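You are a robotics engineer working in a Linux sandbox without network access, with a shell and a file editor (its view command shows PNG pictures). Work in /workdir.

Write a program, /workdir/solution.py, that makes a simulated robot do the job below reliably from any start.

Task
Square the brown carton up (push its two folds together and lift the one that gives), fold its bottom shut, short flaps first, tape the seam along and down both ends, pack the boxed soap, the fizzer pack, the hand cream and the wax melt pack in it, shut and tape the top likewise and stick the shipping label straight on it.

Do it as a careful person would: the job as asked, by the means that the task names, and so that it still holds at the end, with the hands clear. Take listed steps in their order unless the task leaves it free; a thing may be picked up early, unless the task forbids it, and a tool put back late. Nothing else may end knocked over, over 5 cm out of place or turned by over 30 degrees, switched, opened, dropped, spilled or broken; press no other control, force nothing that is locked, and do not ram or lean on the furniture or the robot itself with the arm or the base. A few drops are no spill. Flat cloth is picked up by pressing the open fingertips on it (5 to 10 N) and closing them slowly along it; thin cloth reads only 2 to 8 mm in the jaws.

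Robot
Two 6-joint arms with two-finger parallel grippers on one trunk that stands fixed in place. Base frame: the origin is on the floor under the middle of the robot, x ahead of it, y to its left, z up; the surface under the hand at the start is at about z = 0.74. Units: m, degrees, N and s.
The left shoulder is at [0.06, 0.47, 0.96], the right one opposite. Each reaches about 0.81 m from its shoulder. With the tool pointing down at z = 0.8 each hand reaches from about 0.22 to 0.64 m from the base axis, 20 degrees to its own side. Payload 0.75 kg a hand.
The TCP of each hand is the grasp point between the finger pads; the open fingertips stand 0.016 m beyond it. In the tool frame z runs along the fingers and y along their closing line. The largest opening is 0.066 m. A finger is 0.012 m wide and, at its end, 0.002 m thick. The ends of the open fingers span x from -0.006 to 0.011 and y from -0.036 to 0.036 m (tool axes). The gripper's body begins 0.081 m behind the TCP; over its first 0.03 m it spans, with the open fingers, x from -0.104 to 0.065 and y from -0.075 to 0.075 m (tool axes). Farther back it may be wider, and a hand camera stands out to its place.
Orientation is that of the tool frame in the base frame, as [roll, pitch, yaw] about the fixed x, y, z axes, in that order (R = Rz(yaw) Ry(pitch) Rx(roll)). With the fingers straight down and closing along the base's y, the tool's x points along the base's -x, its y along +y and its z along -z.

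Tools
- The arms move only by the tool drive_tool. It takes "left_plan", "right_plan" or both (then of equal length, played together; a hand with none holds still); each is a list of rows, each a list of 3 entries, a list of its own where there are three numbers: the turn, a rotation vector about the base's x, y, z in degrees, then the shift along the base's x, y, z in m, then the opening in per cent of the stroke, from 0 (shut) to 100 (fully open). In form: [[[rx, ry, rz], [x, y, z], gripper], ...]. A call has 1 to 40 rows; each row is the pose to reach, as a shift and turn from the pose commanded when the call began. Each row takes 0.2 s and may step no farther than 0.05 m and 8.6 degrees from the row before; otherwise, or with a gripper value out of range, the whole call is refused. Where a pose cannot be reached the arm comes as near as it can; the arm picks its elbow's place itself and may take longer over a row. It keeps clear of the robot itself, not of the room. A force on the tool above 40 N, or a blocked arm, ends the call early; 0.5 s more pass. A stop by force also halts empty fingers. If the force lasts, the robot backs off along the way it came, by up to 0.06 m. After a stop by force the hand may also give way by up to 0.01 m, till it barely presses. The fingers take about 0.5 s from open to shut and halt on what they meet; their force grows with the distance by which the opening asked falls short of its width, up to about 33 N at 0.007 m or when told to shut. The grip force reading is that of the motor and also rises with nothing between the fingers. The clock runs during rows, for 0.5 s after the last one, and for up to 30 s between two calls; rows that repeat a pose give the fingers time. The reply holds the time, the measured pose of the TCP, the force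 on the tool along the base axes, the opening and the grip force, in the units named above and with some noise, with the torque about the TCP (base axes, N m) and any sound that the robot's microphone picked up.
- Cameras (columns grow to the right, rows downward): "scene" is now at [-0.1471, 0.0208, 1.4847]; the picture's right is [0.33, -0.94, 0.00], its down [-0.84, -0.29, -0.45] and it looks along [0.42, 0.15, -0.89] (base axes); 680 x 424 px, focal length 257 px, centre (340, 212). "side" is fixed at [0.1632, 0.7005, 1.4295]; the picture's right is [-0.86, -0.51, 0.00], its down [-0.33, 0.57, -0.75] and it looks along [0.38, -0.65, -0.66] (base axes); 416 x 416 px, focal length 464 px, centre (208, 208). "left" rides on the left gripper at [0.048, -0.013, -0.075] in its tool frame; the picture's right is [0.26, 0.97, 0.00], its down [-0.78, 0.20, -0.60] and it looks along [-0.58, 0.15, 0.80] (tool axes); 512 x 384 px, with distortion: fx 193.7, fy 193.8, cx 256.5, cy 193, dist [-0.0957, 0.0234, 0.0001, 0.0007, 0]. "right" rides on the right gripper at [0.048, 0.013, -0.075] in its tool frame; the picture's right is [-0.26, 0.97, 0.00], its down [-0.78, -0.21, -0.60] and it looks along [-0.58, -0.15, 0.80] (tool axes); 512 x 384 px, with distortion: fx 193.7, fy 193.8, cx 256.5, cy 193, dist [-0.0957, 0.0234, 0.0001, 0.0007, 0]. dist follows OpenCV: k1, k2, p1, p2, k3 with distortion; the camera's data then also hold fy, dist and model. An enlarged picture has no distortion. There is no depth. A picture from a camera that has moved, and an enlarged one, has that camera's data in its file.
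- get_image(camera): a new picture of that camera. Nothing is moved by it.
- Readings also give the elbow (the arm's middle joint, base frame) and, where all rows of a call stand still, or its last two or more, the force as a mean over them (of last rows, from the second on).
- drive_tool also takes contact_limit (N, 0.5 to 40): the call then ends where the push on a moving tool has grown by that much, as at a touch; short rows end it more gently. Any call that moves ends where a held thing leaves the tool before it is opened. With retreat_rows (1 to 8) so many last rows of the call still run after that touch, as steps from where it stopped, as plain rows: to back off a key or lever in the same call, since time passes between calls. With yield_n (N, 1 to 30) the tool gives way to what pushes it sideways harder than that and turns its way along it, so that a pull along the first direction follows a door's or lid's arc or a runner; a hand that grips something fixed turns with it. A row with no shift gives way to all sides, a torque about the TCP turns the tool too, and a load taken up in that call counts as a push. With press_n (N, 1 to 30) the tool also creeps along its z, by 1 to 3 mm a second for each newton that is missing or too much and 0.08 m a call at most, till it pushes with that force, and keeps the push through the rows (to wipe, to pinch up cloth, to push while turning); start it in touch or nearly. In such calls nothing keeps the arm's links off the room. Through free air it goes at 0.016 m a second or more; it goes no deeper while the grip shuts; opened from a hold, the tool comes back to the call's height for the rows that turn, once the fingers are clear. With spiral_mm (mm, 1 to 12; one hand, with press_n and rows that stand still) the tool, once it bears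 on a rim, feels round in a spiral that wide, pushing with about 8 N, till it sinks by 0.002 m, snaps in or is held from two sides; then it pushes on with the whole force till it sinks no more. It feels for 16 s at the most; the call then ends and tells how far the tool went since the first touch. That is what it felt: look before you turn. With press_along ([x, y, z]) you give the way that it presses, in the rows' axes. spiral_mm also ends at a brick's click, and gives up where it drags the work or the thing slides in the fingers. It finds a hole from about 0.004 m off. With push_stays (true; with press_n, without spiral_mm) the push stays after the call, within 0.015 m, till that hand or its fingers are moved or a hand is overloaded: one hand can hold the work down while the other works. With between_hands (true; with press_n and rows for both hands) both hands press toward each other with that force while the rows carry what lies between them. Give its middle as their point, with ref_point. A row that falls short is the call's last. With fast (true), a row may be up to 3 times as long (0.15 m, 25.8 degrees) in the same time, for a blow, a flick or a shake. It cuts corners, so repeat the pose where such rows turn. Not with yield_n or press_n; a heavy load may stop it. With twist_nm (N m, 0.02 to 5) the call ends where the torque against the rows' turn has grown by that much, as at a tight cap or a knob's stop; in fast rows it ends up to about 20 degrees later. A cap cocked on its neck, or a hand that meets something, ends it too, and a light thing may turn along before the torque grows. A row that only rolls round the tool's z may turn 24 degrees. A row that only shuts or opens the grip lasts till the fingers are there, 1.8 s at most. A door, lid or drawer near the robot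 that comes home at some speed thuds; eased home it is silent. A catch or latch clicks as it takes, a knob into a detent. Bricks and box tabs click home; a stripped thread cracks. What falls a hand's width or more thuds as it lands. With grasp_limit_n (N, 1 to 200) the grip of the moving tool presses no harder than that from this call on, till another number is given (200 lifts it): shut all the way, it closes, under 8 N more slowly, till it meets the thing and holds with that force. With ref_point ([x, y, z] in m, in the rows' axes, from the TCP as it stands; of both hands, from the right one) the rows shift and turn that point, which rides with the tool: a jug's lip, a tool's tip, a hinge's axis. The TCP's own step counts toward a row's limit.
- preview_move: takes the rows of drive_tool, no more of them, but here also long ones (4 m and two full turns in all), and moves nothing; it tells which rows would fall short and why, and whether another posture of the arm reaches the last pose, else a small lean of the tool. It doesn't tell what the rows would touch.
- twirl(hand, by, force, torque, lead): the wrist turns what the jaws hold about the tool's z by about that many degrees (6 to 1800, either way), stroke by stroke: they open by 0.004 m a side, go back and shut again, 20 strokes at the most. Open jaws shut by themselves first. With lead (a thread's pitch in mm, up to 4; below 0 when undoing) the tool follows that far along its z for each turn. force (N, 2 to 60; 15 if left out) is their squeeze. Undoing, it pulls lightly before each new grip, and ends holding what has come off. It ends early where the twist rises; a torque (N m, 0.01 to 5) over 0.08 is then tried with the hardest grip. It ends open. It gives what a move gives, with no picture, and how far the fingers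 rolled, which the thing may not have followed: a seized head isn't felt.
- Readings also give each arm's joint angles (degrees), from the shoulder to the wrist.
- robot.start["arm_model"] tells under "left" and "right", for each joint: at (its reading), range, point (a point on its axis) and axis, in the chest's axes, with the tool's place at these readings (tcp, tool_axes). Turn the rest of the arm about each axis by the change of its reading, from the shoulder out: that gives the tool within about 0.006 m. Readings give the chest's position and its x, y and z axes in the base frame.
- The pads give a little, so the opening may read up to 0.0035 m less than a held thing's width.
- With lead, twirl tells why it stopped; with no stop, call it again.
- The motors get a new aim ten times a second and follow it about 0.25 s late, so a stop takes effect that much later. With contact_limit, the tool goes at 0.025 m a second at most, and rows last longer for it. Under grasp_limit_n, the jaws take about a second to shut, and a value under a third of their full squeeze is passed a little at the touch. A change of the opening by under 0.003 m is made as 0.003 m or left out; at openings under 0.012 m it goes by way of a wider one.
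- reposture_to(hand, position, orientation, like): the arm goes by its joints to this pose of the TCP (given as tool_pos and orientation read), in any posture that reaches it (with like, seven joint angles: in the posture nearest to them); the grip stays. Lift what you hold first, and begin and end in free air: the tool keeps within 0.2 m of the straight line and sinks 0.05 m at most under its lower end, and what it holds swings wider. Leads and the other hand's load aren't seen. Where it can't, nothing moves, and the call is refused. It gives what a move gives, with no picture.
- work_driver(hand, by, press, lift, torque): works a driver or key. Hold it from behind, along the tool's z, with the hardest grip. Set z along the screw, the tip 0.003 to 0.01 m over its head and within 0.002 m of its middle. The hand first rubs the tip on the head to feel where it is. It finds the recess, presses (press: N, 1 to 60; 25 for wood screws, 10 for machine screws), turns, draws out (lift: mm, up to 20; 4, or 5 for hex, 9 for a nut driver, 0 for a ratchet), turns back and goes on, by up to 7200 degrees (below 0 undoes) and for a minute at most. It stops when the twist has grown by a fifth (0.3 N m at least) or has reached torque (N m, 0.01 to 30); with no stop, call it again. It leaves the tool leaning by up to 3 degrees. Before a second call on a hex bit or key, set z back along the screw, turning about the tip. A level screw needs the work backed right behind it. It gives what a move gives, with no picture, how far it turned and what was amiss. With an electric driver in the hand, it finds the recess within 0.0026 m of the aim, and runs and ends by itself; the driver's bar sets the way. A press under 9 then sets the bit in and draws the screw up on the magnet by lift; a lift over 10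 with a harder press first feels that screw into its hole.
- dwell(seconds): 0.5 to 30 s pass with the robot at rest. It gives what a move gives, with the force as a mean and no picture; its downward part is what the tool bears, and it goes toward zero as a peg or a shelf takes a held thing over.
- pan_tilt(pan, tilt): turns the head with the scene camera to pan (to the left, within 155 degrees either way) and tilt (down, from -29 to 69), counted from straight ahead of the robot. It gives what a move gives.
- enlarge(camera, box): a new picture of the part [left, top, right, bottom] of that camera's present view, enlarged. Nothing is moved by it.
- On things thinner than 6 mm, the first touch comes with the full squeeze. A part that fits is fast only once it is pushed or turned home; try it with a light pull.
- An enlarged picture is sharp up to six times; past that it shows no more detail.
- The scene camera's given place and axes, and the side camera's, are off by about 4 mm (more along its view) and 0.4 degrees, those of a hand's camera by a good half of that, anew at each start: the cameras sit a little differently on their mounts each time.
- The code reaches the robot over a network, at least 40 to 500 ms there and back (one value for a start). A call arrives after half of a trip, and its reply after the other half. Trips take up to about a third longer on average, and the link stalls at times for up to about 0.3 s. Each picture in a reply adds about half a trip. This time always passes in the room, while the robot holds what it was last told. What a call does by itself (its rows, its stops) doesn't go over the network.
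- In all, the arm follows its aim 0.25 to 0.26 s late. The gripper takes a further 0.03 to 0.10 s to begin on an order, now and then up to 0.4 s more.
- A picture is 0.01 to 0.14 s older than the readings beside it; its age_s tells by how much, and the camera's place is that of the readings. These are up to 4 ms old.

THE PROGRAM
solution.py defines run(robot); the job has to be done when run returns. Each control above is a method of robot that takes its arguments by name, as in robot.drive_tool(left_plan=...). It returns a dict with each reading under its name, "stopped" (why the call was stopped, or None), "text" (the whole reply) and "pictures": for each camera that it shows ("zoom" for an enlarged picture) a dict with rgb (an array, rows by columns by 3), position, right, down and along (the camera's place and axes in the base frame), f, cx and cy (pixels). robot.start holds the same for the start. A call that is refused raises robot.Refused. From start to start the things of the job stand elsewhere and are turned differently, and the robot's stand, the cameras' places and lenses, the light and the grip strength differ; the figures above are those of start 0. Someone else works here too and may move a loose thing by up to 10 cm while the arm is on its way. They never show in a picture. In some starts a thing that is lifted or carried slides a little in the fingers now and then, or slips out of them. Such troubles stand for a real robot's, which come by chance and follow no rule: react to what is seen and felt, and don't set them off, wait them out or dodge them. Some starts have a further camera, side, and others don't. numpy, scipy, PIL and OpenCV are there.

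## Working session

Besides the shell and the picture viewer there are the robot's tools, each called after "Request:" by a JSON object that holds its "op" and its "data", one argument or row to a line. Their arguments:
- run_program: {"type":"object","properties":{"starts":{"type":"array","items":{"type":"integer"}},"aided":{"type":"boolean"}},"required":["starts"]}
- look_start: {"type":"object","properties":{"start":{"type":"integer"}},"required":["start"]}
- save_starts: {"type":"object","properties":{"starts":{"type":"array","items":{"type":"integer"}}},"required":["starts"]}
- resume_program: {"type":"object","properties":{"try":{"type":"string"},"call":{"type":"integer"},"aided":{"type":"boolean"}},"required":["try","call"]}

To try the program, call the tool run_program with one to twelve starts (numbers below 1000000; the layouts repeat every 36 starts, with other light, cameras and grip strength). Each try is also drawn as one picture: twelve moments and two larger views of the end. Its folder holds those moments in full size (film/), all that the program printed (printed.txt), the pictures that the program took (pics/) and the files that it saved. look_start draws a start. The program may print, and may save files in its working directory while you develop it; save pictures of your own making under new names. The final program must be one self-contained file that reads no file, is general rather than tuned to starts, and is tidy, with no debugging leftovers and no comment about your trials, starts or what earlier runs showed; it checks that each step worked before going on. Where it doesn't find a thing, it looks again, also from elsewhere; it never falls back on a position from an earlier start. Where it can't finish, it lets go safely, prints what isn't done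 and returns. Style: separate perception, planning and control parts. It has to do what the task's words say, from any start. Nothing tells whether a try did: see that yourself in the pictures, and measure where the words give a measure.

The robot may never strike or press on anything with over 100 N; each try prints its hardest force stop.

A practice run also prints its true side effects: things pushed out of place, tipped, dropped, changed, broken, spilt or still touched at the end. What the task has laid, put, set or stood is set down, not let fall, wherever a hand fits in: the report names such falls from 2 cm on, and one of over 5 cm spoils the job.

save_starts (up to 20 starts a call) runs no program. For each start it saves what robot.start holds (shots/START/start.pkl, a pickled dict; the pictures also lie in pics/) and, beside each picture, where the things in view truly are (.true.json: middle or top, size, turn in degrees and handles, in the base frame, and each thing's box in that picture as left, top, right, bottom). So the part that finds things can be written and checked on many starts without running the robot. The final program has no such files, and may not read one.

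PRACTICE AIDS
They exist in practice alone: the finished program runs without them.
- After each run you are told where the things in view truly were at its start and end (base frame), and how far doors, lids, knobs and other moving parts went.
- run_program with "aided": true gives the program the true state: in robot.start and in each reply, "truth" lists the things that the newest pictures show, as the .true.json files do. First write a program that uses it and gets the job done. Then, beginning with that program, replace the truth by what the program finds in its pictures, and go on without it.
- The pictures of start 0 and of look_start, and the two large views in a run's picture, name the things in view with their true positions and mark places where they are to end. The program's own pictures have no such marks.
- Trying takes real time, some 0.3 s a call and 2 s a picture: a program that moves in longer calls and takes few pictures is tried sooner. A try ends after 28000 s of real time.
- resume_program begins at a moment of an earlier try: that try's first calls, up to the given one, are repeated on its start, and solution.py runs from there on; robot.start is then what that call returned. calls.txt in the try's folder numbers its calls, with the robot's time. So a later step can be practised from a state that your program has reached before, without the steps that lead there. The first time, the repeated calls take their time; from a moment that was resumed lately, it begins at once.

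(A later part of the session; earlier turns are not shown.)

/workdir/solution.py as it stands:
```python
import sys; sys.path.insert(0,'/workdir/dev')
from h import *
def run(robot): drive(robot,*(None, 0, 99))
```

```bash
cd /workdir && cat src/job.py
```

```text
from worker import *

# ======================================================================
# The job, step by step
# ======================================================================

ATTEMPTS = 4
SHORT_WALLS, LONG_WALLS = (0, 1), (2, 3)
GUN_WEIGHT, GUN_MASS_CENTRE = 5.2, np.array([-0.017, -0.014, -0.003])


class Job(Worker):

    def __init__(self, robot):
        super().__init__(robot)
        self.gun_home, self.attempt = None, 0
        self.turning = None  # the carton before and after the turn that it is being given

    @property
    def carton(self):
        return self.things["carton"]

    def steps(self):
        return [("look round", self.look_round),
                ("square the carton up", self.square_up),
                ("stand it bottom up", lambda: self.stand_up(shut=False)),
                ("fold the bottom shut", self.fold_flaps),
                ("tape the bottom", self.tape_seam),
                ("lay the carton down", self.lay_down),
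                ("stand it upright", lambda: self.stand_up(shut=True)),
                ("spread the top flaps", self.spread_flaps),
                ("pack the four things", self.pack_all),
                ("fold the top shut", self.fold_flaps),
                ("tape the top", self.tape_seam),
                ("put the tape gun back", self.return_gun),
                ("stick the label on", self.stick_label)]

    def carry_out(self, name, step):
        """Try a step a few times; tells whether it worked."""
        self.turning = None
        for self.attempt in range(ATTEMPTS):
            try:
                step()
                return True
            except (Failure, self.robot.Refused) as trouble:
                print(f"Trying to {name}: {trouble}.")
                self.robot.say("TROUBLE", __import__("traceback").format_exc(limit=-3))
                for _ in range(2):
                    with contextlib.suppress(Failure, self.robot.Refused):
                        self.back_off()
                        break
                if isinstance(trouble, Spoilt):
                    break
        return False

    def look_round(self):
        self.calibrate()
        self.seek("carton", find_flat_carton, (0.35, 0.05, TABLE), 0.7)
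        self.gun_home = self.seek("gun", find_gun, (0.62, -0.08, TABLE), 0.6)
        self.seek("label", find_label, (0.38, -0.25, FEEDER_TOP), 0.45)
        for name in PACKS:
            self.seek(name, lambda sights, others: find_pack(name, sights, others, lambda spot: TABLE + BOARD), (0.53, 0.28, TABLE), 0.75)
        self.bench = Bench(self.things, find_bench_edge(self.look((0.28, 0.07, TABLE), 0.6)))

    # ---- squaring up

    def square_up(self):
        if self.attempt:
            self.inspect_carton(*(self.carton.changed(shear) for shear in (2, 30, 85)), shears=np.arange(2, 125, 3))
            if 70 < self.carton.shear < 110:
                return
        self.slide_carton()
        floors = self.feel_table()
        self.open_carton(floors)
        self.overfold(floors)

    def slide_carton(self):
        """Slide the flat carton to where both hands have room at its folds."""
        wary = 0.005 * self.attempt
        goal, room = plan_opening(self.bench, wary)
        checked((goal, room), "square the carton up", -0.02)
        for _ in range(3):
            if min(opening_margins(self.bench, self.carton, wary)) > min(room, ROOM) - 0.004 and gap(self.carton, goal) < 0.03:
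                break
            spread = plan_sliding(self.carton, goal, self.bench.solids("carton"))
            self.drag("carton", functools.partial(sliding, spread=spread), goal, 4)

    def feel_table(self):
        """Set the fingertips beside the folds; tells how much higher than TABLE each hand finds the table."""
        flat = self.approach("carton", lambda carton: beside_folds(carton, FEELING_GAP, dict.fromkeys(HANDS, 0.03)))
        self.move_both([beside_folds(flat, FEELING_GAP, dict.fromkeys(HANDS, 0.016))], step=0.01)
        self.arms.settle(*HANDS)
        self.move_both([beside_folds(flat, FEELING_GAP, dict.fromkeys(HANDS, 0.006))], step=0.005)
        heights, floors = dict.fromkeys(HANDS, 0.003), {}
        while len(floors) < 2:
            if min(heights.values()) < -0.009:
                raise Failure("the fingertips do not find the table")
            self.move_both([beside_folds(flat, FEELING_GAP, heights, -2 * Z)], step=0.003, hold=2)
            for hand in set(HANDS) - set(floors):
                if self.arms.force(hand)[2] > 7:
                    floors[hand] = heights[hand] - self.lag(hand)[2]
                else:
                    heights[hand] -= 0.0015
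        if max(floors.values()) > 0.006:
            raise Failure("a hand meets something above the table")
        self.move_both([beside_folds(flat, FEELING_GAP, {"left": floors["left"] + STOP_HEIGHT, "right": floors["right"] + 0.008})], step=0.003)
        self.arms.settle(*HANDS, tolerance=0.0008)
        self.robot.say("floors", floors)
        return floors

    def open_carton(self, floors):
        """Push the folds together and lift the right one."""
        flat, most = self.carton, min(18 + 4 * self.attempt, 26)
        for stage in ([(2, 2, 0)], [(2, 12, 0)], [(10, 12, 0.003)], [(10, most, 0.003)], [(20, most, 0.004)], [(30, 14, 0.004)],
                      [(45, 11, 0.004)], [(60, 9, 0.004), (70, 8, 0.004), (80, 8, 0.004)]):
            self.move_both([opening(flat, floors, *row) for row in stage], step=0.005, hold=2)
            if norm(self.lag("right")) > 0.025:
                raise Failure("the fold did not give")
        middle = lower_crease(flat, 1) - (LENGTH + WIDTH * cosd(80)) / 2 * flat.axes[:, 0]
        if self.inspect_carton(lying_carton(middle, flat.yaw, 80), flat, shears=np.arange(2, 100, 3)).shear < 65:
            raise Failure("the carton has not opened")

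    def overfold(self, floors):
        """Bend the creases past square, so that the carton stays open."""
        tube = tube_from(self.carton)
        left = tube.axes[:, 0]
        self.move("left", [left_stop(self.carton, floors["left"] + 0.002, 0.005), left_stop(self.carton, floors["left"] + 0.009, 0.005)], step=0.004)
        self.move_both([{"left": left_stop(tube, floors["left"] + 0.009, push=-4 * left),
                         "right": right_fold(tube, 80, CARD, push=4 * left - 3 * Z)}], step=0.008, hold=2)
        self.move("right", [overfolding(tube, 82)], step=0.004)
        self.things["carton"] = tube
        self.withdraw("left", 0.015 * left + 0.02 * Z)
        self.park("left")
        self.move("right", [overfolding(tube, angle) for angle in range(84, 136, 3)], step=0.006, hold=10)
        self.move("right", [right_fold(tube, angle, CARD + up) for angle, up in ((130, 0), (120, 0.001), (110, 0.002), (100, 0.004))], step=0.006)
        self.withdraw("right", 0.03 * Z - 0.015 * left)
        if not 70 < self.inspect_carton(tube.changed(shear=85), shears=np.arange(20, 125, 3)).shear < 110:
            raise Failure("the carton does not stay open")

    # ---- turning over

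    def stand_up(self, shut):
        """Roll the lying carton onto its far end, by the flap on top of the near one."""
        self.park("left")
        if self.attempt and self.stands():
            return
        self.review()
        standing = checked(plan_standing(self.bench, shut), "stand the carton up")
        lying = self.approach("carton", lambda carton: {"right": raised(rolling(carton, standing, 0, -0.006, 0.045, 100), 0.06 * Z)})
        self.turning = standing, lying
        self.move("right", [rolling(lying, standing, 0, -0.006, 0.045, 100)])
        self.arms.settle("right")
        self.move("right", [rolling(lying, standing, 0, -0.006, 0, 100)], step=0.01)
        self.move("right", [rolling(lying, standing, 0, -0.006)], hold=4)
        self.robot.say("pinch", self.arms.width("right"))
        self.move("right", [rolling(lying, standing, angle, min(0.018, angle / 800)) for angle in range(5, 91, 5)])
        self.move("right", [rolling(lying, standing, 90, 0.003)], step=0.004)
        self.robot.say("pinch", self.arms.width("right"))
        self.move("right", [rolling(lying, standing, 90, 0.003, 0, 50)], hold=3)
        self.move("right", [rolling(lying, standing, 90, 0, 0.06, 50)])
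        if not self.stands():
            raise Failure("the carton still lies on its side")

    def stands(self):
        """Whether the carton, which was to be turned, stands on an end."""
        return self.inspect_carton(*self.turning or [self.carton], shears=np.arange(60, 121, 3)).axes[2, 2] > 0.7

    def lay_down(self):
        """Take the carton between the hands and tip it onto its side."""
        if self.attempt and not self.stands():
            return
        self.review()
        lying = checked(plan_lying(self.bench), "lay the carton down")
        self.track("carton")
        standing = self.carton
        self.turning = standing, lying
        self.go_both({hand: raised(waypoint, 0.03 * Z) for hand, waypoint in squeezing(standing, 0.03).items()}, WRIST_BEND)
        self.move_both([squeezing(standing, 0.015)], step=0.01)
        self.arms.settle(*HANDS)
        self.move_both([squeezing(standing), squeezing(standing, 0, 9)], step=0.005, hold=2)

        def carry(carried, angle, clear=0.015):
            return squeezing(tipped(standing, lying, carried, angle, clear), 0, 9)

        self.move_both([carry(0, 0)], step=0.004, hold=0)
        self.move_both([carry(part, 0) for part in np.linspace(0.1, 1, 10)] + [carry(1, angle) for angle in range(5, 91, 5)])
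        self.move_both([carry(1, 90, 0)], step=0.004)
        down = tipped(standing, lying, 1, 90, 0)
        self.move_both([squeezing(down), squeezing(down, 0.02)], step=0.006)
        self.move_both([{hand: raised(waypoint, 0.08 * Z) for hand, waypoint in squeezing(down, 0.025).items()}])
        if self.stands():
            raise Failure("the carton still stands")

    # ---- flaps

    def fold_flaps(self):
        self.fold_short_flaps()
        self.fold_long_flaps()

    def fold_short_flaps(self):
        """Bend the short flaps in past level and hold them there, till they stay down."""
        most = np.full(2, 145.0)
        for enough in (85, 84, 80):
            carton = self.approach("carton", lambda carton: short_flaps(carton, 0, 0, 0.04, 0.11))
            begin = int(max(0, carton.flaps[1, :2].min() - 10))
            self.move_both([short_flaps(carton, angle, off=0.015) for angle in (*range(0, begin, 20), begin)])
            self.arms.settle(*HANDS)
            self.move_both([short_flaps(carton, np.minimum(angle, most), np.interp(angle, [0, 40], [1, 4]))
                            for angle in np.arange(begin, most.max() + 5, 5)], step=0.006, hold=2)
            self.wait(20)
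            self.move_both([short_flaps(carton, angle) for angle in range(140, 74, -10)]
                           + [short_flaps(carton, 75, off=0.06), short_flaps(carton, 20, 0, 0.06, 0.12)], step=0.01)
            rest = self.inspect_carton(carton.changed(90).folded(85, carton.flaps[1, 2]), walls=SHORT_WALLS,
                                       angles=np.arange(0, 130, 3), hands=HANDS).flaps[1, :2]
            if rest.min() >= enough:
                return
            most = np.minimum(most + np.clip(90 - rest, 0, 7), 155)
        raise Failure("the short flaps do not stay down")

    def fold_long_flaps(self):
        begin = int(min(0, self.carton.flaps[1, 2:].min()))
        carton = self.approach("carton", lambda carton: long_flaps(carton, 0, 0, 0.03 - begin * 0.0016, 0.13))
        self.move_both([long_flaps(carton, begin, 0, 0.03, 0.11), long_flaps(carton, begin, off=0.015 - begin * 0.0002)])
        self.arms.settle(*HANDS)
        for angles in (range(begin, 41, 5), range(45, 91, 5)):
            self.move_both([long_flaps(carton, angle, np.interp(angle - begin, [0, 30], [1, 3]) + np.interp(angle, [-30, 30], [0, 3]))
                            for angle in angles], step=0.005)
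            self.robot.say("lag", [self.lag(h) for h in HANDS])
            if max(norm(self.lag(hand)) for hand in HANDS) > 0.022:
                raise Failure("the long flaps jam on the short ones")
        self.wait(10)
        self.move_both([long_flaps(carton, angle) for angle in range(85, 29, -10)] + [long_flaps(carton, 30, 0, 0.04, 0.1)], step=0.008)
        if self.inspect_carton(carton.folded(90, 48), walls=LONG_WALLS, angles=np.arange(-70, 92, 3)).flaps[1, 2:].min() < 35:
            raise Failure("the long flaps spring back too far")

    def spread_flaps(self):
        """Bend the long top flaps outward, out of the way of the packing hand."""
        carton = self.approach("carton", lambda carton: spreading(carton, 0, 0, 0.012, 0.12))
        self.move_both([spreading(carton, 0, off=0.012)])
        self.arms.settle(*HANDS)
        self.move_both([spreading(carton, angle, np.interp(angle, [0, 30], [1, 5])) for angle in range(0, 106, 5)], step=0.005)
        self.wait(3)
        self.move_both([spreading(carton, angle) for angle in range(95, 29, -10)] + [spreading(carton, 30, 0, 0.02, 0.12)], step=0.008)
        self.things["carton"] = carton.folded(0, -58)
        self.park("right")
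        if self.inspect_carton(self.carton, walls=LONG_WALLS, angles=np.arange(-100, 40, 3)).flaps[1, 2:].max() > -35:
            raise Failure("the long flaps are still in the way")

    # ---- taping

    def tape_seam(self):
        self.park("right")
        if not self.held["left"]:
            self.take_gun()
        self.run_tape()
        self.put_back("left")
        self.check_tape()

    def take_gun(self):
        """Take the gun by its handle, dragging it within reach first."""
        self.review()
        self.track("gun")
        for enough in (0.004, 0.003, 0.001, 0.0, 0.0):
            option, room = plan_gun(gun_options(self.bench, may_drag=False), self.carton)
            if room < enough:
                self.shift_gun(checked(plan_gun(gun_options(self.bench), self.carton), "take the tape gun")[0])
                continue
            tool, tilt, _ = option
            self.go("left", raised(gun_grasp(tool, tilt), 0.05 * Z))
            self.arms.settle("left")
            if self.track("gun", "left") < 0.012:
                break
        else:
            raise Failure("the tape gun cannot be brought within reach")
        tool = self.things["gun"]
        grasp = gun_grasp(tool, tilt)
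        self.move("left", [grasp], step=0.006, hold=2)
        self.move("left", [gun_grasp(tool, tilt, 0)], hold=5, grasp_limit_n=14)
        self.robot.say("gun width", self.arms.width("left"), "tilt", tilt)
        self.feel_gun()
        self.pick_up("left", "gun", usual_hold(), grasp)
        self.hold_gun(usual_hold())
        self.move("left", [raised(grasp, (0.012 + 0.2 * sind(GUN_SWIVEL - tilt)) * Z, 0)], step=0.005, hold=2)
        self.move("left", [(None,)], hold=3, grasp_limit_n=200)
        self.move("left", [raised(grasp, 0.16 * Z - 0.04 * tool.axes[:, 0], 0)], step=0.01, hold=3)
        self.check_gun()

    def push_gun(self):
        """Push the gun along by the end of its handle."""
        way = checked(plan_gun_push(self.things["gun"], self.bench.solids("gun")), "push the tape gun")
        tool = self.approach("gun", lambda tool: {"left": behind_handle(tool, 0.015, 0.05)})
        self.move("left", [behind_handle(tool, 0.015), behind_handle(tool, 0, force=3), behind_handle(tool, -way, force=3)], step=0.007)
        self.move("left", [behind_handle(tool, 0.012 - way), behind_handle(tool, 0.012 - way, 0.05)], step=0.01)
        self.things["gun"] = tool.shifted(way * tool.axes[:, 0], 0)
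        self.track("gun")

    def shift_gun(self, goal):
        """Pinch the knob on the gun's hub with the right hand, and drag the gun to a goal."""
        def plan(tool):
            return plan_stance(tool, goal, self.bench.solids("gun"))

        if beyond_knob_reach(self.things["gun"]) > 0.004:
            self.push_gun()
        self.park("left")
        stance = checked(plan(self.things["gun"]), "drag the tape gun")
        tool = self.approach("gun", lambda tool: {"right": at_knob(tool, stance, 0.03, opening=75)}, "right")
        self.move("right", [at_knob(tool, stance, 0.008, opening=75), at_knob(tool, stance, 0, -4 * Z, 75)], step=0.005, hold=2)
        self.move("right", [at_knob(tool, stance, 0, -3 * Z)], hold=5, grasp_limit_n=30)
        if abs(self.arms.width("right") - KNOB_WIDTH) > 0.005:
            raise Failure("the tape gun's knob is not between the fingers")
        self.pull(lambda pose, *row: {"right": at_knob(pose, stance, *row)}, tool, goal, 3)
        self.move("right", [(self.arms.pose("right")[0], None, None, 0 * Z), (None, None, 75)], hold=3)
        self.withdraw("right", 0.04 * Z)
        self.things["gun"] = goal
        self.track("gun", "right")
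        self.park("right")

    def hold_gun(self, held):
        self.held["left"] = "gun", held
        self.arms.load["left"], self.arms.point["left"] = (GUN_WEIGHT, held.at(GUN_MASS_CENTRE)), held.at(ROLLER)

    def feel_gun(self):
        if not 0.015 < self.arms.width("left") < 0.03:
            raise Failure("the tape gun's handle is not between the fingers")

    def check_gun(self):
        self.feel_gun()
        self.check_hold("left", self.glance("left"), np.outer((-5, -2.5, 0, 2.5, 5), Z))
        self.hold_gun(self.held["left"][1])
        t = in_hand(Thing([], np.zeros(3), np.eye(3)), self.held["left"][1].place, self.held["left"][1].axes)  # dev
        self.robot.say("tcp in gun", t.place * 1000, "swivel", np.degrees(np.arctan2(t.axes[0, 2], -t.axes[2, 2])))

    def run_tape(self):
        """Hold the flaps down with the right hand and run the gun up the near wall, along the seam and down the far wall."""
        carton = self.carton

        def stroke(*rows, step=0.003, swing=2):
            """Tells where the roller has got to, from the seam's middle."""
            self.move("left", [taping(carton, self.held["left"][1], *row) for row in rows], step=step, swing=swing, hold=2)
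            self.feel_gun()
            r = (self.carried("left").at(ROLLER) - seam_middle(carton)) @ carton.axes
            self.robot.say("roller", (r * 1000).round(), "F", self.arms.force("left"))
            return r

        def hold(*rows, step):
            self.move("right", [holding_shut(carton, *row) for row in rows], step=step, hold=2)

        self.go("left", taping(carton, self.held["left"][1], 0, 0.08, 85, aside=0.2))
        carton = self.approach("carton", lambda carton: {"right": holding_shut(carton, 0.07, 0.075)})
        hold((0.07, 0.036, 2), (0.07, 0.002, 8), step=0.004)
        hold(*[(0.07, 0.002, 8, twist) for twist in range(5, 46, 5)], (0.07, 0.002, 16, 45), step=0.03)
        carton = self.inspect_carton(carton.folded(90, 90))
        stroke((-0.08, 0.075, 90, (0, 0), 0, 0.16), (-0.145, 0.055, 90, (0, 0), 0, 0.05), (-0.145, 0.025, 90), (-0.145, -0.05, 90), step=0.015, swing=4)
        self.arms.settle("left")
        self.check_gun()
        wall = HALF_LENGTH + ROLLER_RADIUS
        stroke((-wall, -0.057, 90), (-wall, -0.057, 90, (9, 0)), (-wall, -0.002, 90, (9, 1)))
        for up in np.arange(0.013, 0.03, 0.004):
            if stroke((-wall, up, 90, (9, 1)))[2] > 0.009:
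                if stroke((-0.112, up + 0.002, 90, (5, -1)), (-0.1, 0.015, 90, (3, -8)), (-0.085, 0.015, 90, (2, -11)))[0] > -0.096:
                    break
        else:
            raise Failure("the tape gun's roller does not get over the carton's edge")
        stroke((-0.065, 0.015, 90, (2, -11)))
        hold((0.07, 0.004, 0, 45), (0.07, 0.024, 0, 45), (0.07, 0.054, 0, 45, -0.12), (-0.03, 0.084, 0, 30, -0.17), step=0.01)
        stroke((0, 0.015, 65, (2, -10)), (0.08, 0.015, 40, (2, -9)))
        self.track("carton")
        carton = self.carton
        hold((-0.06, 0.034), step=0.03)
        hold((-0.06, 0.002, 16), step=0.005)
        stroke((0.1, 0.015, 27, (2, -8), -1), (0.12, 0.015, 27, (1, -5), -1), (0.14, 0.011, 28, (0, -1)))
        for depth in (-0.014, -0.025):
            if stroke((0.143, depth, 30), (wall, depth, 31, (-3, -1)), (wall, depth + 0.003, 33, (-7, -1), 1))[0] > wall - 0.022:
                break
            stroke((0.143, 0.015, 28))
        stroke((wall, -0.052, 33, (-8, -2), 1))
        stroke((wall, -0.052, 45, (-7, -1), 1), (wall, -0.052, 58, (-6, 0), 1))
        stroke((0.16, -0.047, 58, (0, 0), 1), (0.2, 0.055, 58, (0, 0), 1), step=0.006)
        self.withdraw("right", 0.05 * Z)
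        self.park("right")

    def check_tape(self):
        carton = self.carton
        far_wall = carton.at(np.array([HALF_LENGTH, 0, 0.03]))
        sights = [self.look_from("left", far_wall, carton.axes[:, 0]), self.look(carton.place, 0.4)]
        carton = self.things["carton"] = find_carton(sights[1:], self.round_about("carton"), [carton]) or carton
        cover = tape_cover(sights, carton, [])
        self.robot.say("tape", cover)
        if (cover < 0.6).any():
            raise Failure("the tape does not cover the seam and both ends")

    def return_gun(self):
        self.track("gun")
        home = nearer("right", self.gun_home, beyond_knob_reach(self.gun_home))
        for _ in range(2):
            if gap(self.things["gun"], home) > 0.025:
                self.shift_gun(home)
        if gap(self.things["gun"], self.gun_home) > 0.06:
            raise Failure("the tape gun is not back in its place")

    # ---- packing

    def pack_all(self):
        self.park("right")
        self.review()
        for name in sorted(set(PACKS) - self.packed, key=lambda name: norm(self.things[name].place - shoulder("left"))):
            self.take_pack(name)
            self.place_pack(name)

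    def take_pack(self, name):
        def plan(item):
            return plan_pack_grasp(item, self.bench.solids(name, "board"))

        if plan(self.things[name])[1] < 0.001:
            goal = checked(plan_pack_drag(self.things[name], self.bench.solids(name, "board")), f"pull the {name} nearer")
            self.drag(name, dragging, goal, 4, "left")
        item = self.approach(name, lambda item: {"left": raised(checked(plan(item), f"take the {name}")[0], 0.04 * Z)}, "left")
        grasp, held = checked(plan(item), f"take the {name}")
        self.move("left", [raised(grasp, 0.025 * Z), grasp], step=0.008)
        self.move("left", [raised(grasp, 0 * Z, 0)], hold=6, grasp_limit_n=12)
        self.robot.say("pack width", self.arms.width("left"))
        self.feel_pack(name, held)
        self.pick_up("left", name, held, grasp)
        self.move("left", [raised(grasp, 0.05 * Z, 0)], step=0.012)

    def feel_pack(self, name, held):
        if abs(self.arms.width("left") - 2 * np.abs(held.axes[1]) @ held.parts[0].half) > 0.007:
            raise Failure(f"the {name} is not between the fingers")

    def place_pack(self, name):
        def plan():
            return checked(plan_pack_place(name, self.held["left"][1], self.carton, self.bench.solids()), f"put the {name} in")

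        self.go("left", plan()[0][0])
        self.arms.settle("left")
        self.feel_pack(name, self.held["left"][1])
        self.check_hold("left", self.glance("left"))
        self.track("carton")
        way, item = plan()
        self.move("left", way[:-1], step=0.015)
        self.move("left", way[-1:], step=0.005, hold=2)
        self.robot.say("lag", self.lag("left"))
        self.move("left", [raised(way[-1], 0 * Z, (self.arms.width("left") + 0.013) / STROKE * 100)], hold=3)
        self.give_up("left", item)
        self.move("left", way[-2::-1], step=0.015)
        sights = [self.glance("left"), self.look(self.carton.place, 0.4)]
        self.things[name] = best_fit([search(sights, item, 0.03, 30, self.round_about(name))], 0.4)
        if self.things[name] is None:
            self.things[name] = item
            raise Failure(f"the {name} is not seen in the carton")
        self.robot.say("packed off", (self.things[name].place - item.place) @ self.carton.axes * 1000)
        self.packed.add(name)

    # ---- the label

    def stick_label(self):
        self.park("left")
        self.track("carton")
        if not self.held["right"]:
            self.take_label()
        self.lay_label()
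        self.park(*HANDS)
        self.track("label")
        if abs(wrap(self.things["label"].yaw - self.carton.yaw, 180)) > 6:
            raise Spoilt("the label is not straight")

    def take_label(self):
        """Pinch the label's overhanging corner and peel it off the feeder."""
        def plan(sheet):
            return checked(plan_label_pinch(sheet, self.carton), "take the label", 0)

        def hovering(sheet):
            held, peel = plan(sheet)
            return {"right": label_pinch(sheet, held, 70, 0.035, peel)}

        sheet = self.approach("label", hovering, "right")
        held, peel = plan(sheet)
        pinch = label_pinch(sheet, held, 70, 0, peel)
        self.move("right", [raised(pinch, -0.004 * Z)], step=0.005)
        self.arms.settle("right")
        self.move("right", [raised(pinch, 0 * Z, 0)], hold=4, grasp_limit_n=200)
        self.pick_up("right", "label", held, pinch)
        self.move("right", [raised(pinch, 0.02 * Z, 0)], step=0.003)
        self.move("right", [raised(label_pinch(sheet, held), 0.085 * Z)], step=0.004)

    def lay_label(self):
        """Lower the label till its free end lies on the carton, press that on, slip the fingers out and press the rest."""
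        def pinching(up, *row):
            return raised(label_pinch(goal, self.held["right"][1], *row), up * Z + 0.003 * (up > 0.02) * goal.axes[:, 0])

        def press(*places):
            self.move("left", [label_pressing(goal, along, *row) for along in places
                               for row in ((0.015,), (0.003,), (0, 8), (0, 8), (0.003,), (0.015,))][:-2], step=0.005, hold=2)

        for _ in range(4):
            goal = label_goal(self.carton)
            self.go("right", pinching(0.065))
            self.arms.settle("right")
            slid = self.check_hold("right", self.look(self.carried("right").place, 0.25), np.outer((-5, -9, -13), X))
            self.robot.say("label slid", slid)
            if max(slid, self.track("carton")) < 0.008:
                break
        goal = label_goal(self.carton)
        self.move("right", [pinching(0.06), pinching(0.025), pinching(0.009)], step=0.003)
        away = [pinching(0.013, 20), pinching(0.013, 20, 0.05), pinching(0.06, 20, 0.1)]
        self.give_up("right", goal)
        self.go("left", label_pressing(goal, 0.038, 0.06))
        self.arms.settle("left")
        press(0.042, 0.015)
        self.move("right", away[:1], hold=3)
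        self.move("right", away[1:2], step=0.003)
        self.move("right", away[2:])
        self.withdraw("left", 0.015 * Z)
        press(-0.005, -0.038)
        self.withdraw("left", 0.05 * Z)


def run(robot):
    job = Job(robot)
    steps = job.steps()
    undone = [name for name, _ in steps]
    for name, step in steps:
        if job.carry_out(name, step):
            undone.remove(name)
        elif step != job.return_gun:
            break
    print("Not done: " + "; ".join(undone) + "." if undone else "The carton is packed, taped and labelled.")
```

```bash
cd /workdir && cat src/worker.py && cat build.py && cat dev/h.py
```

```text
from finding import *
from planning import *
import contextlib

# ======================================================================
# Control: looking, moving about and moving things
# ======================================================================

SURVEY_POSTURES = np.array([[13.0, 11, 112, 76, 47, -120], [10, 18, 106, 63, 56, -133], [4, -6, 115, 42, 63, -139],
                            [67, 48, 54, -86, 79, -131], [75, 53, 56, -93, 87, -12], [64, 37, 57, -61, 62, 132],
                            [10, -38, 140, 41, 49, 38], [-7, 23, 107, 81, 87, 49]])
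SURVEY_PATCHES = np.array([[0.8, 0.0, 0.88], [0.58, 0.3, 0.76], [0.4, -0.24, 0.79], [0.35, 0.05, 0.74],
                           [0.6, -0.02, 0.76], [0.6, 0.6, 0.79]])
OTHER = {"left": "right", "right": "left"}


def gap(first, second):
    """How far two poses of a thing are apart, counting a degree as 2 mm; a plain box is the same after half a turn."""
    turns = [np.eye(3)] + [turn(axis, 180) for axis in np.eye(3) if len(first.parts) == 1]
    return norm(first.place - second.place) + 0.002 * min(norm(rotvec(first.axes @ G @ second.axes.T)) for G in turns)


def cocked(thing, pivot, play):
    """A thing turned about a point by a rotation vector in its own axes."""
    G = turn(thing.axes @ play)
    return thing.moved(pivot + G @ (thing.place - pivot), G @ thing.axes)


def checked(plan, what, least=-0.008):
    """The option of a plan (option, margin), if there is room for it."""
    option, room = plan
    if option is None or room < least:
        raise Failure(f"there is no room to {what}")
    return option


class Worker:
    """The robot with what it knows of the bench."""

    def __init__(self, robot):
        self.robot = robot
        self.arms = Arms(robot)
        self.cameras = Cameras(robot, self.arms)
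        self.bench, self.things, self.cast, self.packed = None, {}, {}, set()
        self.held = dict.fromkeys(HANDS)  # name, and the thing in tool axes
        self.taken = dict.fromkeys(HANDS)  # the thing as it lay, and the waypoint at which it was gripped

    # ---- looking

    def arm(self, hand):
        blocks = arm_blocks(hand, self.arms.joints(hand), self.arms.width(hand))
        return blocks + (self.carried(hand).blocks() if self.held[hand] else [])

    def carried(self, hand):
        (p, R), thing = self.arms.pose(hand), self.held[hand][1]
        return thing.moved(p + R @ thing.place, R @ thing.axes)

    def sight(self, view):
        screens = [block for hand in HANDS if hand != view.camera
                   for block in arm_blocks(hand, self.arms.joints(hand), self.arms.width(hand))]
        return Sight(view, self.cast[view.camera], screens + [ROBOT_PLATE])

    def look(self, point, width):
        return self.sight(self.cameras.close_up(np.asarray(point, float), width))

    def glance(self, hand):
        return self.sight(self.cameras.take(hand))

    def look_from(self, hand, point, facing):
        """Take a hand to where its camera sees a point, from the side of a direction if it can."""
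        self.go(hand, checked(plan_view(hand, point, facing, self.obstacles(hand)), "look from nearby", 0.005), hold=2)
        return self.glance(hand)

    def round_about(self, *left_out):
        return all_blocks(thing for name, thing in self.things.items() if name not in left_out + ("unknown",))

    def calibrate(self):
        """Look at the bench from all round, and learn from that where the hands and cameras truly are."""
        self.arms.reply = self.robot.pan_tilt(pan=5, tilt=50)
        self.arms.travel(left=[PARK], right=[PARK])
        self.cameras.take("scene")
        views = [self.cameras.close_up(point, 0.45) for point in SURVEY_PATCHES]
        for hand in HANDS:
            for posture in SURVEY_POSTURES:
                self.arms.travel(**{hand: [posture]}, hold=2)
                views.append(self.cameras.take(hand))
            self.arms.travel(**{hand: [PARK]})
        support = calibrate(self.cameras, views)
        for hand in HANDS:
            self.arms.adopt(hand)
        for camera in self.cameras.error:
            own = [view.camera == camera for view in views]
            if support[own].sum() < 20:
                raise Failure(f"the {camera} camera saw too little to be calibrated")
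            self.cast[camera] = bench_shade(list(itertools.compress(views, own)))

    def seek(self, name, finder, point, width, hands=()):
        """Find a thing round a point; failing that in a wider view with the arms away, then from the hands."""
        def as_it_is():
            return [self.look(point, width)] + [self.glance(hand) for hand in hands]

        def with_arms_away():
            self.park(*HANDS)
            return [self.look(point, 2 * width)]

        def from_hand(hand):
            return [self.look_from(hand, np.asarray(point, float), unit(on_table(shoulder(hand)) - on_table(point)))]

        near = "left" if point[1] > 0 else "right"
        for looking in (as_it_is, with_arms_away, lambda: from_hand(near), lambda: from_hand(OTHER[near])):
            thing = finder(looking(), self.round_about(name))
            if thing is not None:
                self.things[name] = thing
                return thing
        raise Failure(f"the {name} is not to be seen")

    def track(self, name, *hands):
        """Bring a resting thing's pose up to date, also through the cameras of hands; tells how far it was off."""
        thing, others = self.things[name], self.round_about(name)
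        sights = [self.look(thing.place, 0.62 if name in ("carton", "gun") else 0.3)] + [self.glance(hand) for hand in hands]
        if name == "carton":
            found = find_carton(sights, others, [thing])
        else:
            fit = fit_gun(sights, thing, others) if name == "gun" else search(sights, thing, 0.012, 8, others)
            found = best_fit([fit], THING_SEEN + 0.1)
        self.things[name] = found or self.find_again(name)
        return gap(thing, self.things[name])

    def inspect_carton(self, *guesses, shears=(), walls=(), angles=(), hands=()):
        """Find the carton in one of the guessed states, and measure its shear and the upper flaps of some walls."""
        def finder(sights, others):
            carton = find_carton(sights, others, guesses, shears)
            if carton is None or not walls:
                return carton
            return refine(sights, fit_flaps(sights, carton, others, walls, angles), others)[0]

        return self.seek("carton", finder, guesses[0].place, 0.62, hands)

    def review(self):
        """Make sure that the loose things still lie where they were."""
        sights = [self.look((0.56, 0.1, TABLE), 1.0)]
        for name in [name for name in ("gun", *PACKS) if name in self.things and name not in self.packed]:
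            match = Match(sights, self.things[name], self.round_about(name))
            if match.colour_count > 40 and match.colour_support()[0] < 0.6:
                self.track(name)

    def find_again(self, name):
        last = self.things[name]
        if name == "carton":
            return self.inspect_carton(last)
        if name in PACKS:
            return self.seek(name, lambda sights, others: find_pack(name, sights, others, self.bench.floor_at, PACK_ATTITUDES), last.place, 0.5)
        return self.seek(name, {"gun": find_gun, "label": find_label}[name], last.place, 0.6)

    def check_hold(self, hand, sight, plays=(0 * Z,)):
        """Fit the pose of what a hand holds, which may have slid between the pads; tells how far it was off.

        plays are the rotation vectors, in its own axes, by which it may also be cocked; they don't last.
        """
        (name, before), (p, R), fits = self.held[hand], self.arms.pose(hand), []
        for play in plays:
            thing, support = search([sight], cocked(self.carried(hand), p, play), 0.02, 30, self.round_about(), R[:, [2, 0, 1]], 2)
            fits.append((cocked(thing, p, -play), support))
        found = best_fit(fits, 0.4)
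        if found is None:
            raise Failure(f"the {name} is not seen in the {hand} hand")
        self.held[hand] = name, in_hand(found, p, R)
        return gap(before, self.held[hand][1])

    # ---- moving

    def obstacles(self, hand):
        return (self.bench.solids() if self.bench else [ROBOT_PLATE]) + self.arm(OTHER[hand])

    def ensure(self, done):
        if not done:
            raise Failure("a move ended early: " + (self.arms.reply["stopped"] or "out of reach"))

    def go(self, hand, goal, bend=1, hold=1):
        """Take a hand through free air to a waypoint or a posture."""
        opening = self.arms.grip[hand]
        if not isinstance(goal, np.ndarray):
            goal, opening = posture_for(hand, goal, bend), opening if goal[2] is None else goal[2]
        if np.abs(goal - self.arms.aim[hand]).max() > 0.5 or opening != self.arms.grip[hand]:
            load = skin_of(self.held[hand][1].blocks(), 0.025) if self.held[hand] else None
            way, _ = plan_transit(hand, self.arms.aim[hand], goal, opening, self.obstacles(hand), load)
            self.ensure(self.arms.travel(**{hand: way[:-1] + [(*forward(hand, goal), opening)]}, hold=hold, bend=np.sign(goal[4])))

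    def go_both(self, row, bends=None):
        for hand in HANDS:
            self.go(hand, row[hand], bends[hand] if bends else 1)

    def park(self, *hands):
        for hand in hands:
            self.go(hand, PARK)

    def move(self, hand, waypoints, **options):
        self.ensure(self.arms.move(**{hand: waypoints}, **options))

    def move_both(self, rows, **options):
        self.ensure(self.arms.move(**route_of(rows), **options))

    def withdraw(self, hand, shift):
        """End any push, then shift a hand."""
        p, R = self.arms.aimed(hand)
        self.move(hand, [(p, R, None, 0 * Z), (p + shift, R)], step=0.015)

    def lag(self, hand):
        return self.arms.aimed(hand)[0] - self.arms.pose(hand)[0]

    def wait(self, seconds):
        self.arms.reply = self.robot.dwell(seconds=seconds)

    def pick_up(self, hand, name, held, grasp):
        self.held[hand], self.taken[hand] = (name, held), (self.things.pop(name), grasp)

    def give_up(self, hand, thing):
        self.things[self.held[hand][0]], self.held[hand] = thing, None
        self.arms.load[hand], self.arms.point[hand] = (0.0, np.zeros(3)), np.zeros(3)

    def put_back(self, hand):
        """Set a held thing down where it was taken."""
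        thing, grasp = self.taken[hand]
        opening, grasp = grasp[2], raised(grasp, 0 * Z, 0)
        self.go(hand, raised(grasp, 0.16 * Z + 0.04 * unit(on_table(shoulder(hand)) - on_table(grasp[0]))))
        self.move(hand, [raised(grasp, 0.02 * Z)], step=0.008)
        self.move(hand, [(*grasp[:3], -4 * Z)], step=0.004, hold=2)
        self.give_up(hand, thing)
        self.move(hand, [raised(grasp, 0 * Z, opening)], hold=3)
        self.withdraw(hand, 0.06 * Z)

    def back_off(self):
        """After a trouble: take the hands away from whatever they touch, and put back what they hold."""
        for hand in HANDS:
            self.arms.adopt(hand)
            if self.held[hand] and self.held[hand][0] != "label" and self.arms.width(hand) < 0.01:
                self.give_up(hand, self.taken[hand][0].moved(np.r_[self.carried(hand).place[:2], self.taken[hand][0].place[2]]))
            opening = self.arms.grip[hand] if self.held[hand] else max(self.arms.grip[hand], 20)
            self.arms.move(**{hand: [(None, None, opening)]}, hold=3)
        for hand in HANDS:
            p, R = self.arms.aimed(hand)
            back = 0 * Z if self.held[hand] else -0.05 * R[:, 2]
            with contextlib.suppress(Failure):
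                self.move(hand, [(p + back, R), (p + back + np.clip(1.0 - p[2], 0, 0.08) * Z, R)], step=0.01)
        for hand in sorted(HANDS, key=lambda hand: self.held[hand] is not None):
            if self.held[hand] and self.held[hand][0] != "label":
                self.put_back(hand)
            self.park(hand)

    def approach(self, name, hovering, *cameras):
        """Take hands to the row hovering(thing) beside a thing, again if the thing has been moved meanwhile."""
        for _ in range(4):
            row = hovering(self.things[name])
            for hand in row:
                self.go(hand, row[hand])
            self.arms.settle(*row, tolerance=0.003)
            if self.track(name, *cameras) < 0.012:
                return self.things[name]
        raise Failure(f"the {name} does not stay in its place")

    def pull(self, pressing, start, goal, force):
        """Press the hands of the row pressing(pose, height, push) on a thing and move it over the table, making up for their lag."""
        def rows(parts, lags):
            return [{hand: (waypoint[0] + lags[hand], *waypoint[1:]) for hand, waypoint in pressing(pose, 0, push).items()}
                    for pose, push in dragged(start, goal, force, parts)]

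        hands = pressing(start, 0, 0 * Z)
        self.move_both(rows(np.linspace(0, 0.75, 5), dict.fromkeys(hands, 0 * Z)), step=0.008, swing=3, hold=2)
        self.move_both(rows((0.9, 1), {hand: self.lag(hand) * [1, 1, 0] for hand in hands}), step=0.008, swing=3, hold=2)

    def drag(self, name, pressing, goal, force, *cameras):
        """Press on top of a thing with the row pressing(pose, height, push) and drag it to a goal."""
        start = self.approach(name, lambda thing: pressing(thing, 0.04, 0 * Z), *cameras)
        self.move_both([pressing(start, 0.01, 0 * Z)], step=0.01, hold=0)
        self.pull(pressing, start, goal, force)
        self.move_both([pressing(goal, 0.002, 0 * Z), pressing(goal, 0.045, 0 * Z)], step=0.012)
        self.things[name] = goal
        self.track(name, *cameras)
"""concatenate src into one file, without the debugging lines"""
import re,sys,ast
ORDER='geometry control things vision fitting finding routes planning worker job'.split()
HEAD='''"""Squares a carton up, tapes its bottom, packs four things in it, tapes its top and labels it."""

import contextlib
import copy
import functools
import itertools

import cv2
import numpy as np
from scipy import sparse
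from scipy.sparse.linalg import spsolve
from scipy.spatial import KDTree
from scipy.spatial.transform import Rotation
'''
out=[HEAD]
for m in ORDER:
    lines=[l for l in open(f'/workdir/src/{m}.py').read().split('\n') if not re.match(r'(import|from) ',l) and 'robot.say(' not in l and not l.endswith('# dev')]
    out.append('\n'.join(lines).strip('\n')+'\n')
text=out[0]+'\n'+'\n\n'.join(out[1:])
ast.parse(text)
open(sys.argv[1] if len(sys.argv)>1 else '/workdir/solution.py','w').write(text)
print(len(text.split('\n')),'lines')
"""dev harness: counts calls, keeps the truth, saves the job between steps"""
import sys,os,pickle,io,time,json
sys.path.insert(0,'/workdir/src'); sys.path.insert(0,'/workdir/dev')
import numpy as np
np.set_printoptions(precision=3, suppress=True, linewidth=200)
import worker,finding,fitting,planning
from worker import *
class Tap:
    def __init__(s,robot,n=0): s.r=robot; s.n=n; s.start=robot.start; s.Refused=robot.Refused; s.truth={}; s.fresh={}; s.note(robot.start); s.log=open('dev.log','a')
    def note(s,r):
        s.fresh={t['name']:t for t in r.get('truth') or []}; s.truth.update(s.fresh)
    def say(s,*a): print(f'[{s.n}]',*a,file=s.log,flush=True)
    def __getattr__(s,k):
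        if k.startswith('__'): raise AttributeError(k)
        def f(**kw):
            s.n+=1; r=getattr(s.r,k)(**kw); s.note(r)
            if k not in('enlarge','get_image'):
                odd=[l[:260] for l in r['text'].split('\n') if l and not l.startswith(('clock','left_','right_','chest','head','left joints','right joints','stops so far'))]
                if odd: s.say(k,odd)
            return r
        return f
class P(pickle.Pickler):
    def persistent_id(s,o): return 'robot' if isinstance(o,Tap) else None
def save(job,name):
    with open(name+'.pkl','wb') as f: P(f).dump((job,job.robot.n))
    job.robot.say('SAVED',name)
def load(path,tap):
    u=pickle.Unpickler(open(path,'rb')); u.persistent_load=lambda _:tap; job,n=u.load()
    if tap is not None:
        tap.n=n; vars(job.arms).setdefault('unsure',set(HANDS))
        if 'left_tool_pos' in tap.start: job.arms.reply=tap.start
    return job
def fmt(t): return f'({t.place[0]:.3f},{t.place[1]:.3f},{t.place[2]:.3f} y{t.yaw:.1f})'+(f' sh{t.shear:.0f} fl{t.flaps[1].round().astype(int).tolist()}' if isinstance(t,Carton) else '') if isinstance(t,Thing) else str(t)
def true_state(tap,name):
    T=tap.fresh
    if name=='carton':
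        o=[f"{T['brown carton']['centre']} y{T['brown carton']['yaw']} t{T['brown carton']['tilt']}"] if 'brown carton' in T else []
        return ' '.join(o+sorted(''.join(w[:1] if i else w[:2] for i,w in enumerate(n.split()[2:]))+f"={t['now']:.0f}" for n,t in T.items() if 'now' in t and abs(t['now'])>.5 and 'back wall' not in n))
    t=T.get({'gun':'red tape gun','label':'shipping label'}.get(name,name))
    if not t: return ''
    c=np.array(t['centre'])+(rot_z(t['yaw'])@np.array([.037,.009,0]) if name=='gun' else 0)
    return f"{c} y{t['yaw']} t{t['tilt']}"
def instrument(tap):
    bf=finding.best_fit
    def best_fit(fits,least):
        r=bf(fits,least); tap.say('  fit',np.round(sorted([f[1] for f in fits])[::-1][:3],2),fmt(r)); return r
    ch=worker.checked
    def checked(plan,what,*a):
        o=plan[0]; tap.say('  plan',what,round(plan[1]*1000),fmt(o) if isinstance(o,Thing) else ''); return ch(plan,what,*a)
    pt=planning.plan_transit
    def plan_transit(hand,*a):
        r=pt(hand,*a)
        if r[1]<0 or len(r[0])>1: tap.say('  transit',hand,len(r[0]),round(r[1]*1000))
        return r
    for m in list(sys.modules.values()):
        if getattr(m,'__file__','') and '/workdir/src' in str(m.__file__):
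            for k,v in(('best_fit',best_fit),('checked',checked),('plan_transit',plan_transit)):
                if hasattr(m,k): setattr(m,k,v)
    pl=Arms.play; trace=open('trace.log','a')
    def play(s,paths,*a,**k):
        r=pl(s,paths,*a,**k); mm=lambda v:str((np.array(v)*1000).round(1).tolist()).replace(' ','')
        print(f'[{tap.n}]',*[f"{h[0].upper()} p{mm(s.pose(h)[0])} lag{mm(s.aimed(h)[0]-s.pose(h)[0])} push{s.push[h].round().astype(int).tolist()} F{s.force(h).round().astype(int).tolist()} w{s.width(h)*1000:.0f}".replace(', ',',') for h in paths],'|',true_state(tap,'carton'),file=trace,flush=True); return r
    Arms.play=play
    si=Worker.sight; os.makedirs('sg',exist_ok=True)
    def sight(s,view):
        r=si(s,view); v=copy.copy(view); v.rgb=cv2.imencode('.png',view.rgb)[1]
        pickle.dump((v,s.cast[view.camera],r.screens,dict(s.things),dict(s.held),{h:s.arms.pose(h) for h in HANDS},dict(tap.truth),list(tap.fresh)),open(f'sg/{tap.n}.pkl','wb')); return r
    Worker.sight=sight
    tr=Worker.track
    def track(s,name,*h):
        r=tr(s,name,*h); tap.say(' track',name,f'{r*1000:.0f}',fmt(s.things[name]),'| true',true_state(tap,name)); return r
    Worker.track=track
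    ck=Worker.check_hold
    def check_hold(s,hand,*a):
        r=ck(s,hand,*a); tap.say(' hold',s.held[hand][0],f'{r*1000:.0f}'); return r
    Worker.check_hold=check_hold
    sk=Worker.seek
    def seek(s,name,*a):
        r=sk(s,name,*a); tap.say(' seek',name,fmt(r),'| true',true_state(tap,name)); return r
    Worker.seek=seek
import traceback
def drive(robot,folder=None,first=0,last=99):
    """run steps first..last-1; with folder, resume from its state after step first-1"""
    import job as J
    tap=Tap(robot); instrument(tap)
    job=load(f'/workdir/runs/{folder}/s{first}.pkl',tap) if folder else J.Job(tap)
    if folder:
        for k,v in dict(attempt=0).items(): vars(job).setdefault(k,v)
    if folder and 'left_tool_pos' not in tap.start: job.wait(.5)
    for i,(name,step) in list(enumerate(job.steps()))[first:last]:
        tap.say('==',i,name)
        try: ok=job.carry_out(name,step)
        except Exception as e:
            print('CRASH',traceback.format_exc(limit=-4)); ok=False
        if not ok: print('FAILED',i,name,'call',tap.n); tap.say('FAILED'); save(job,'failed'); return
        save(job,f's{i+1}')
    print('done',tap.n)
```

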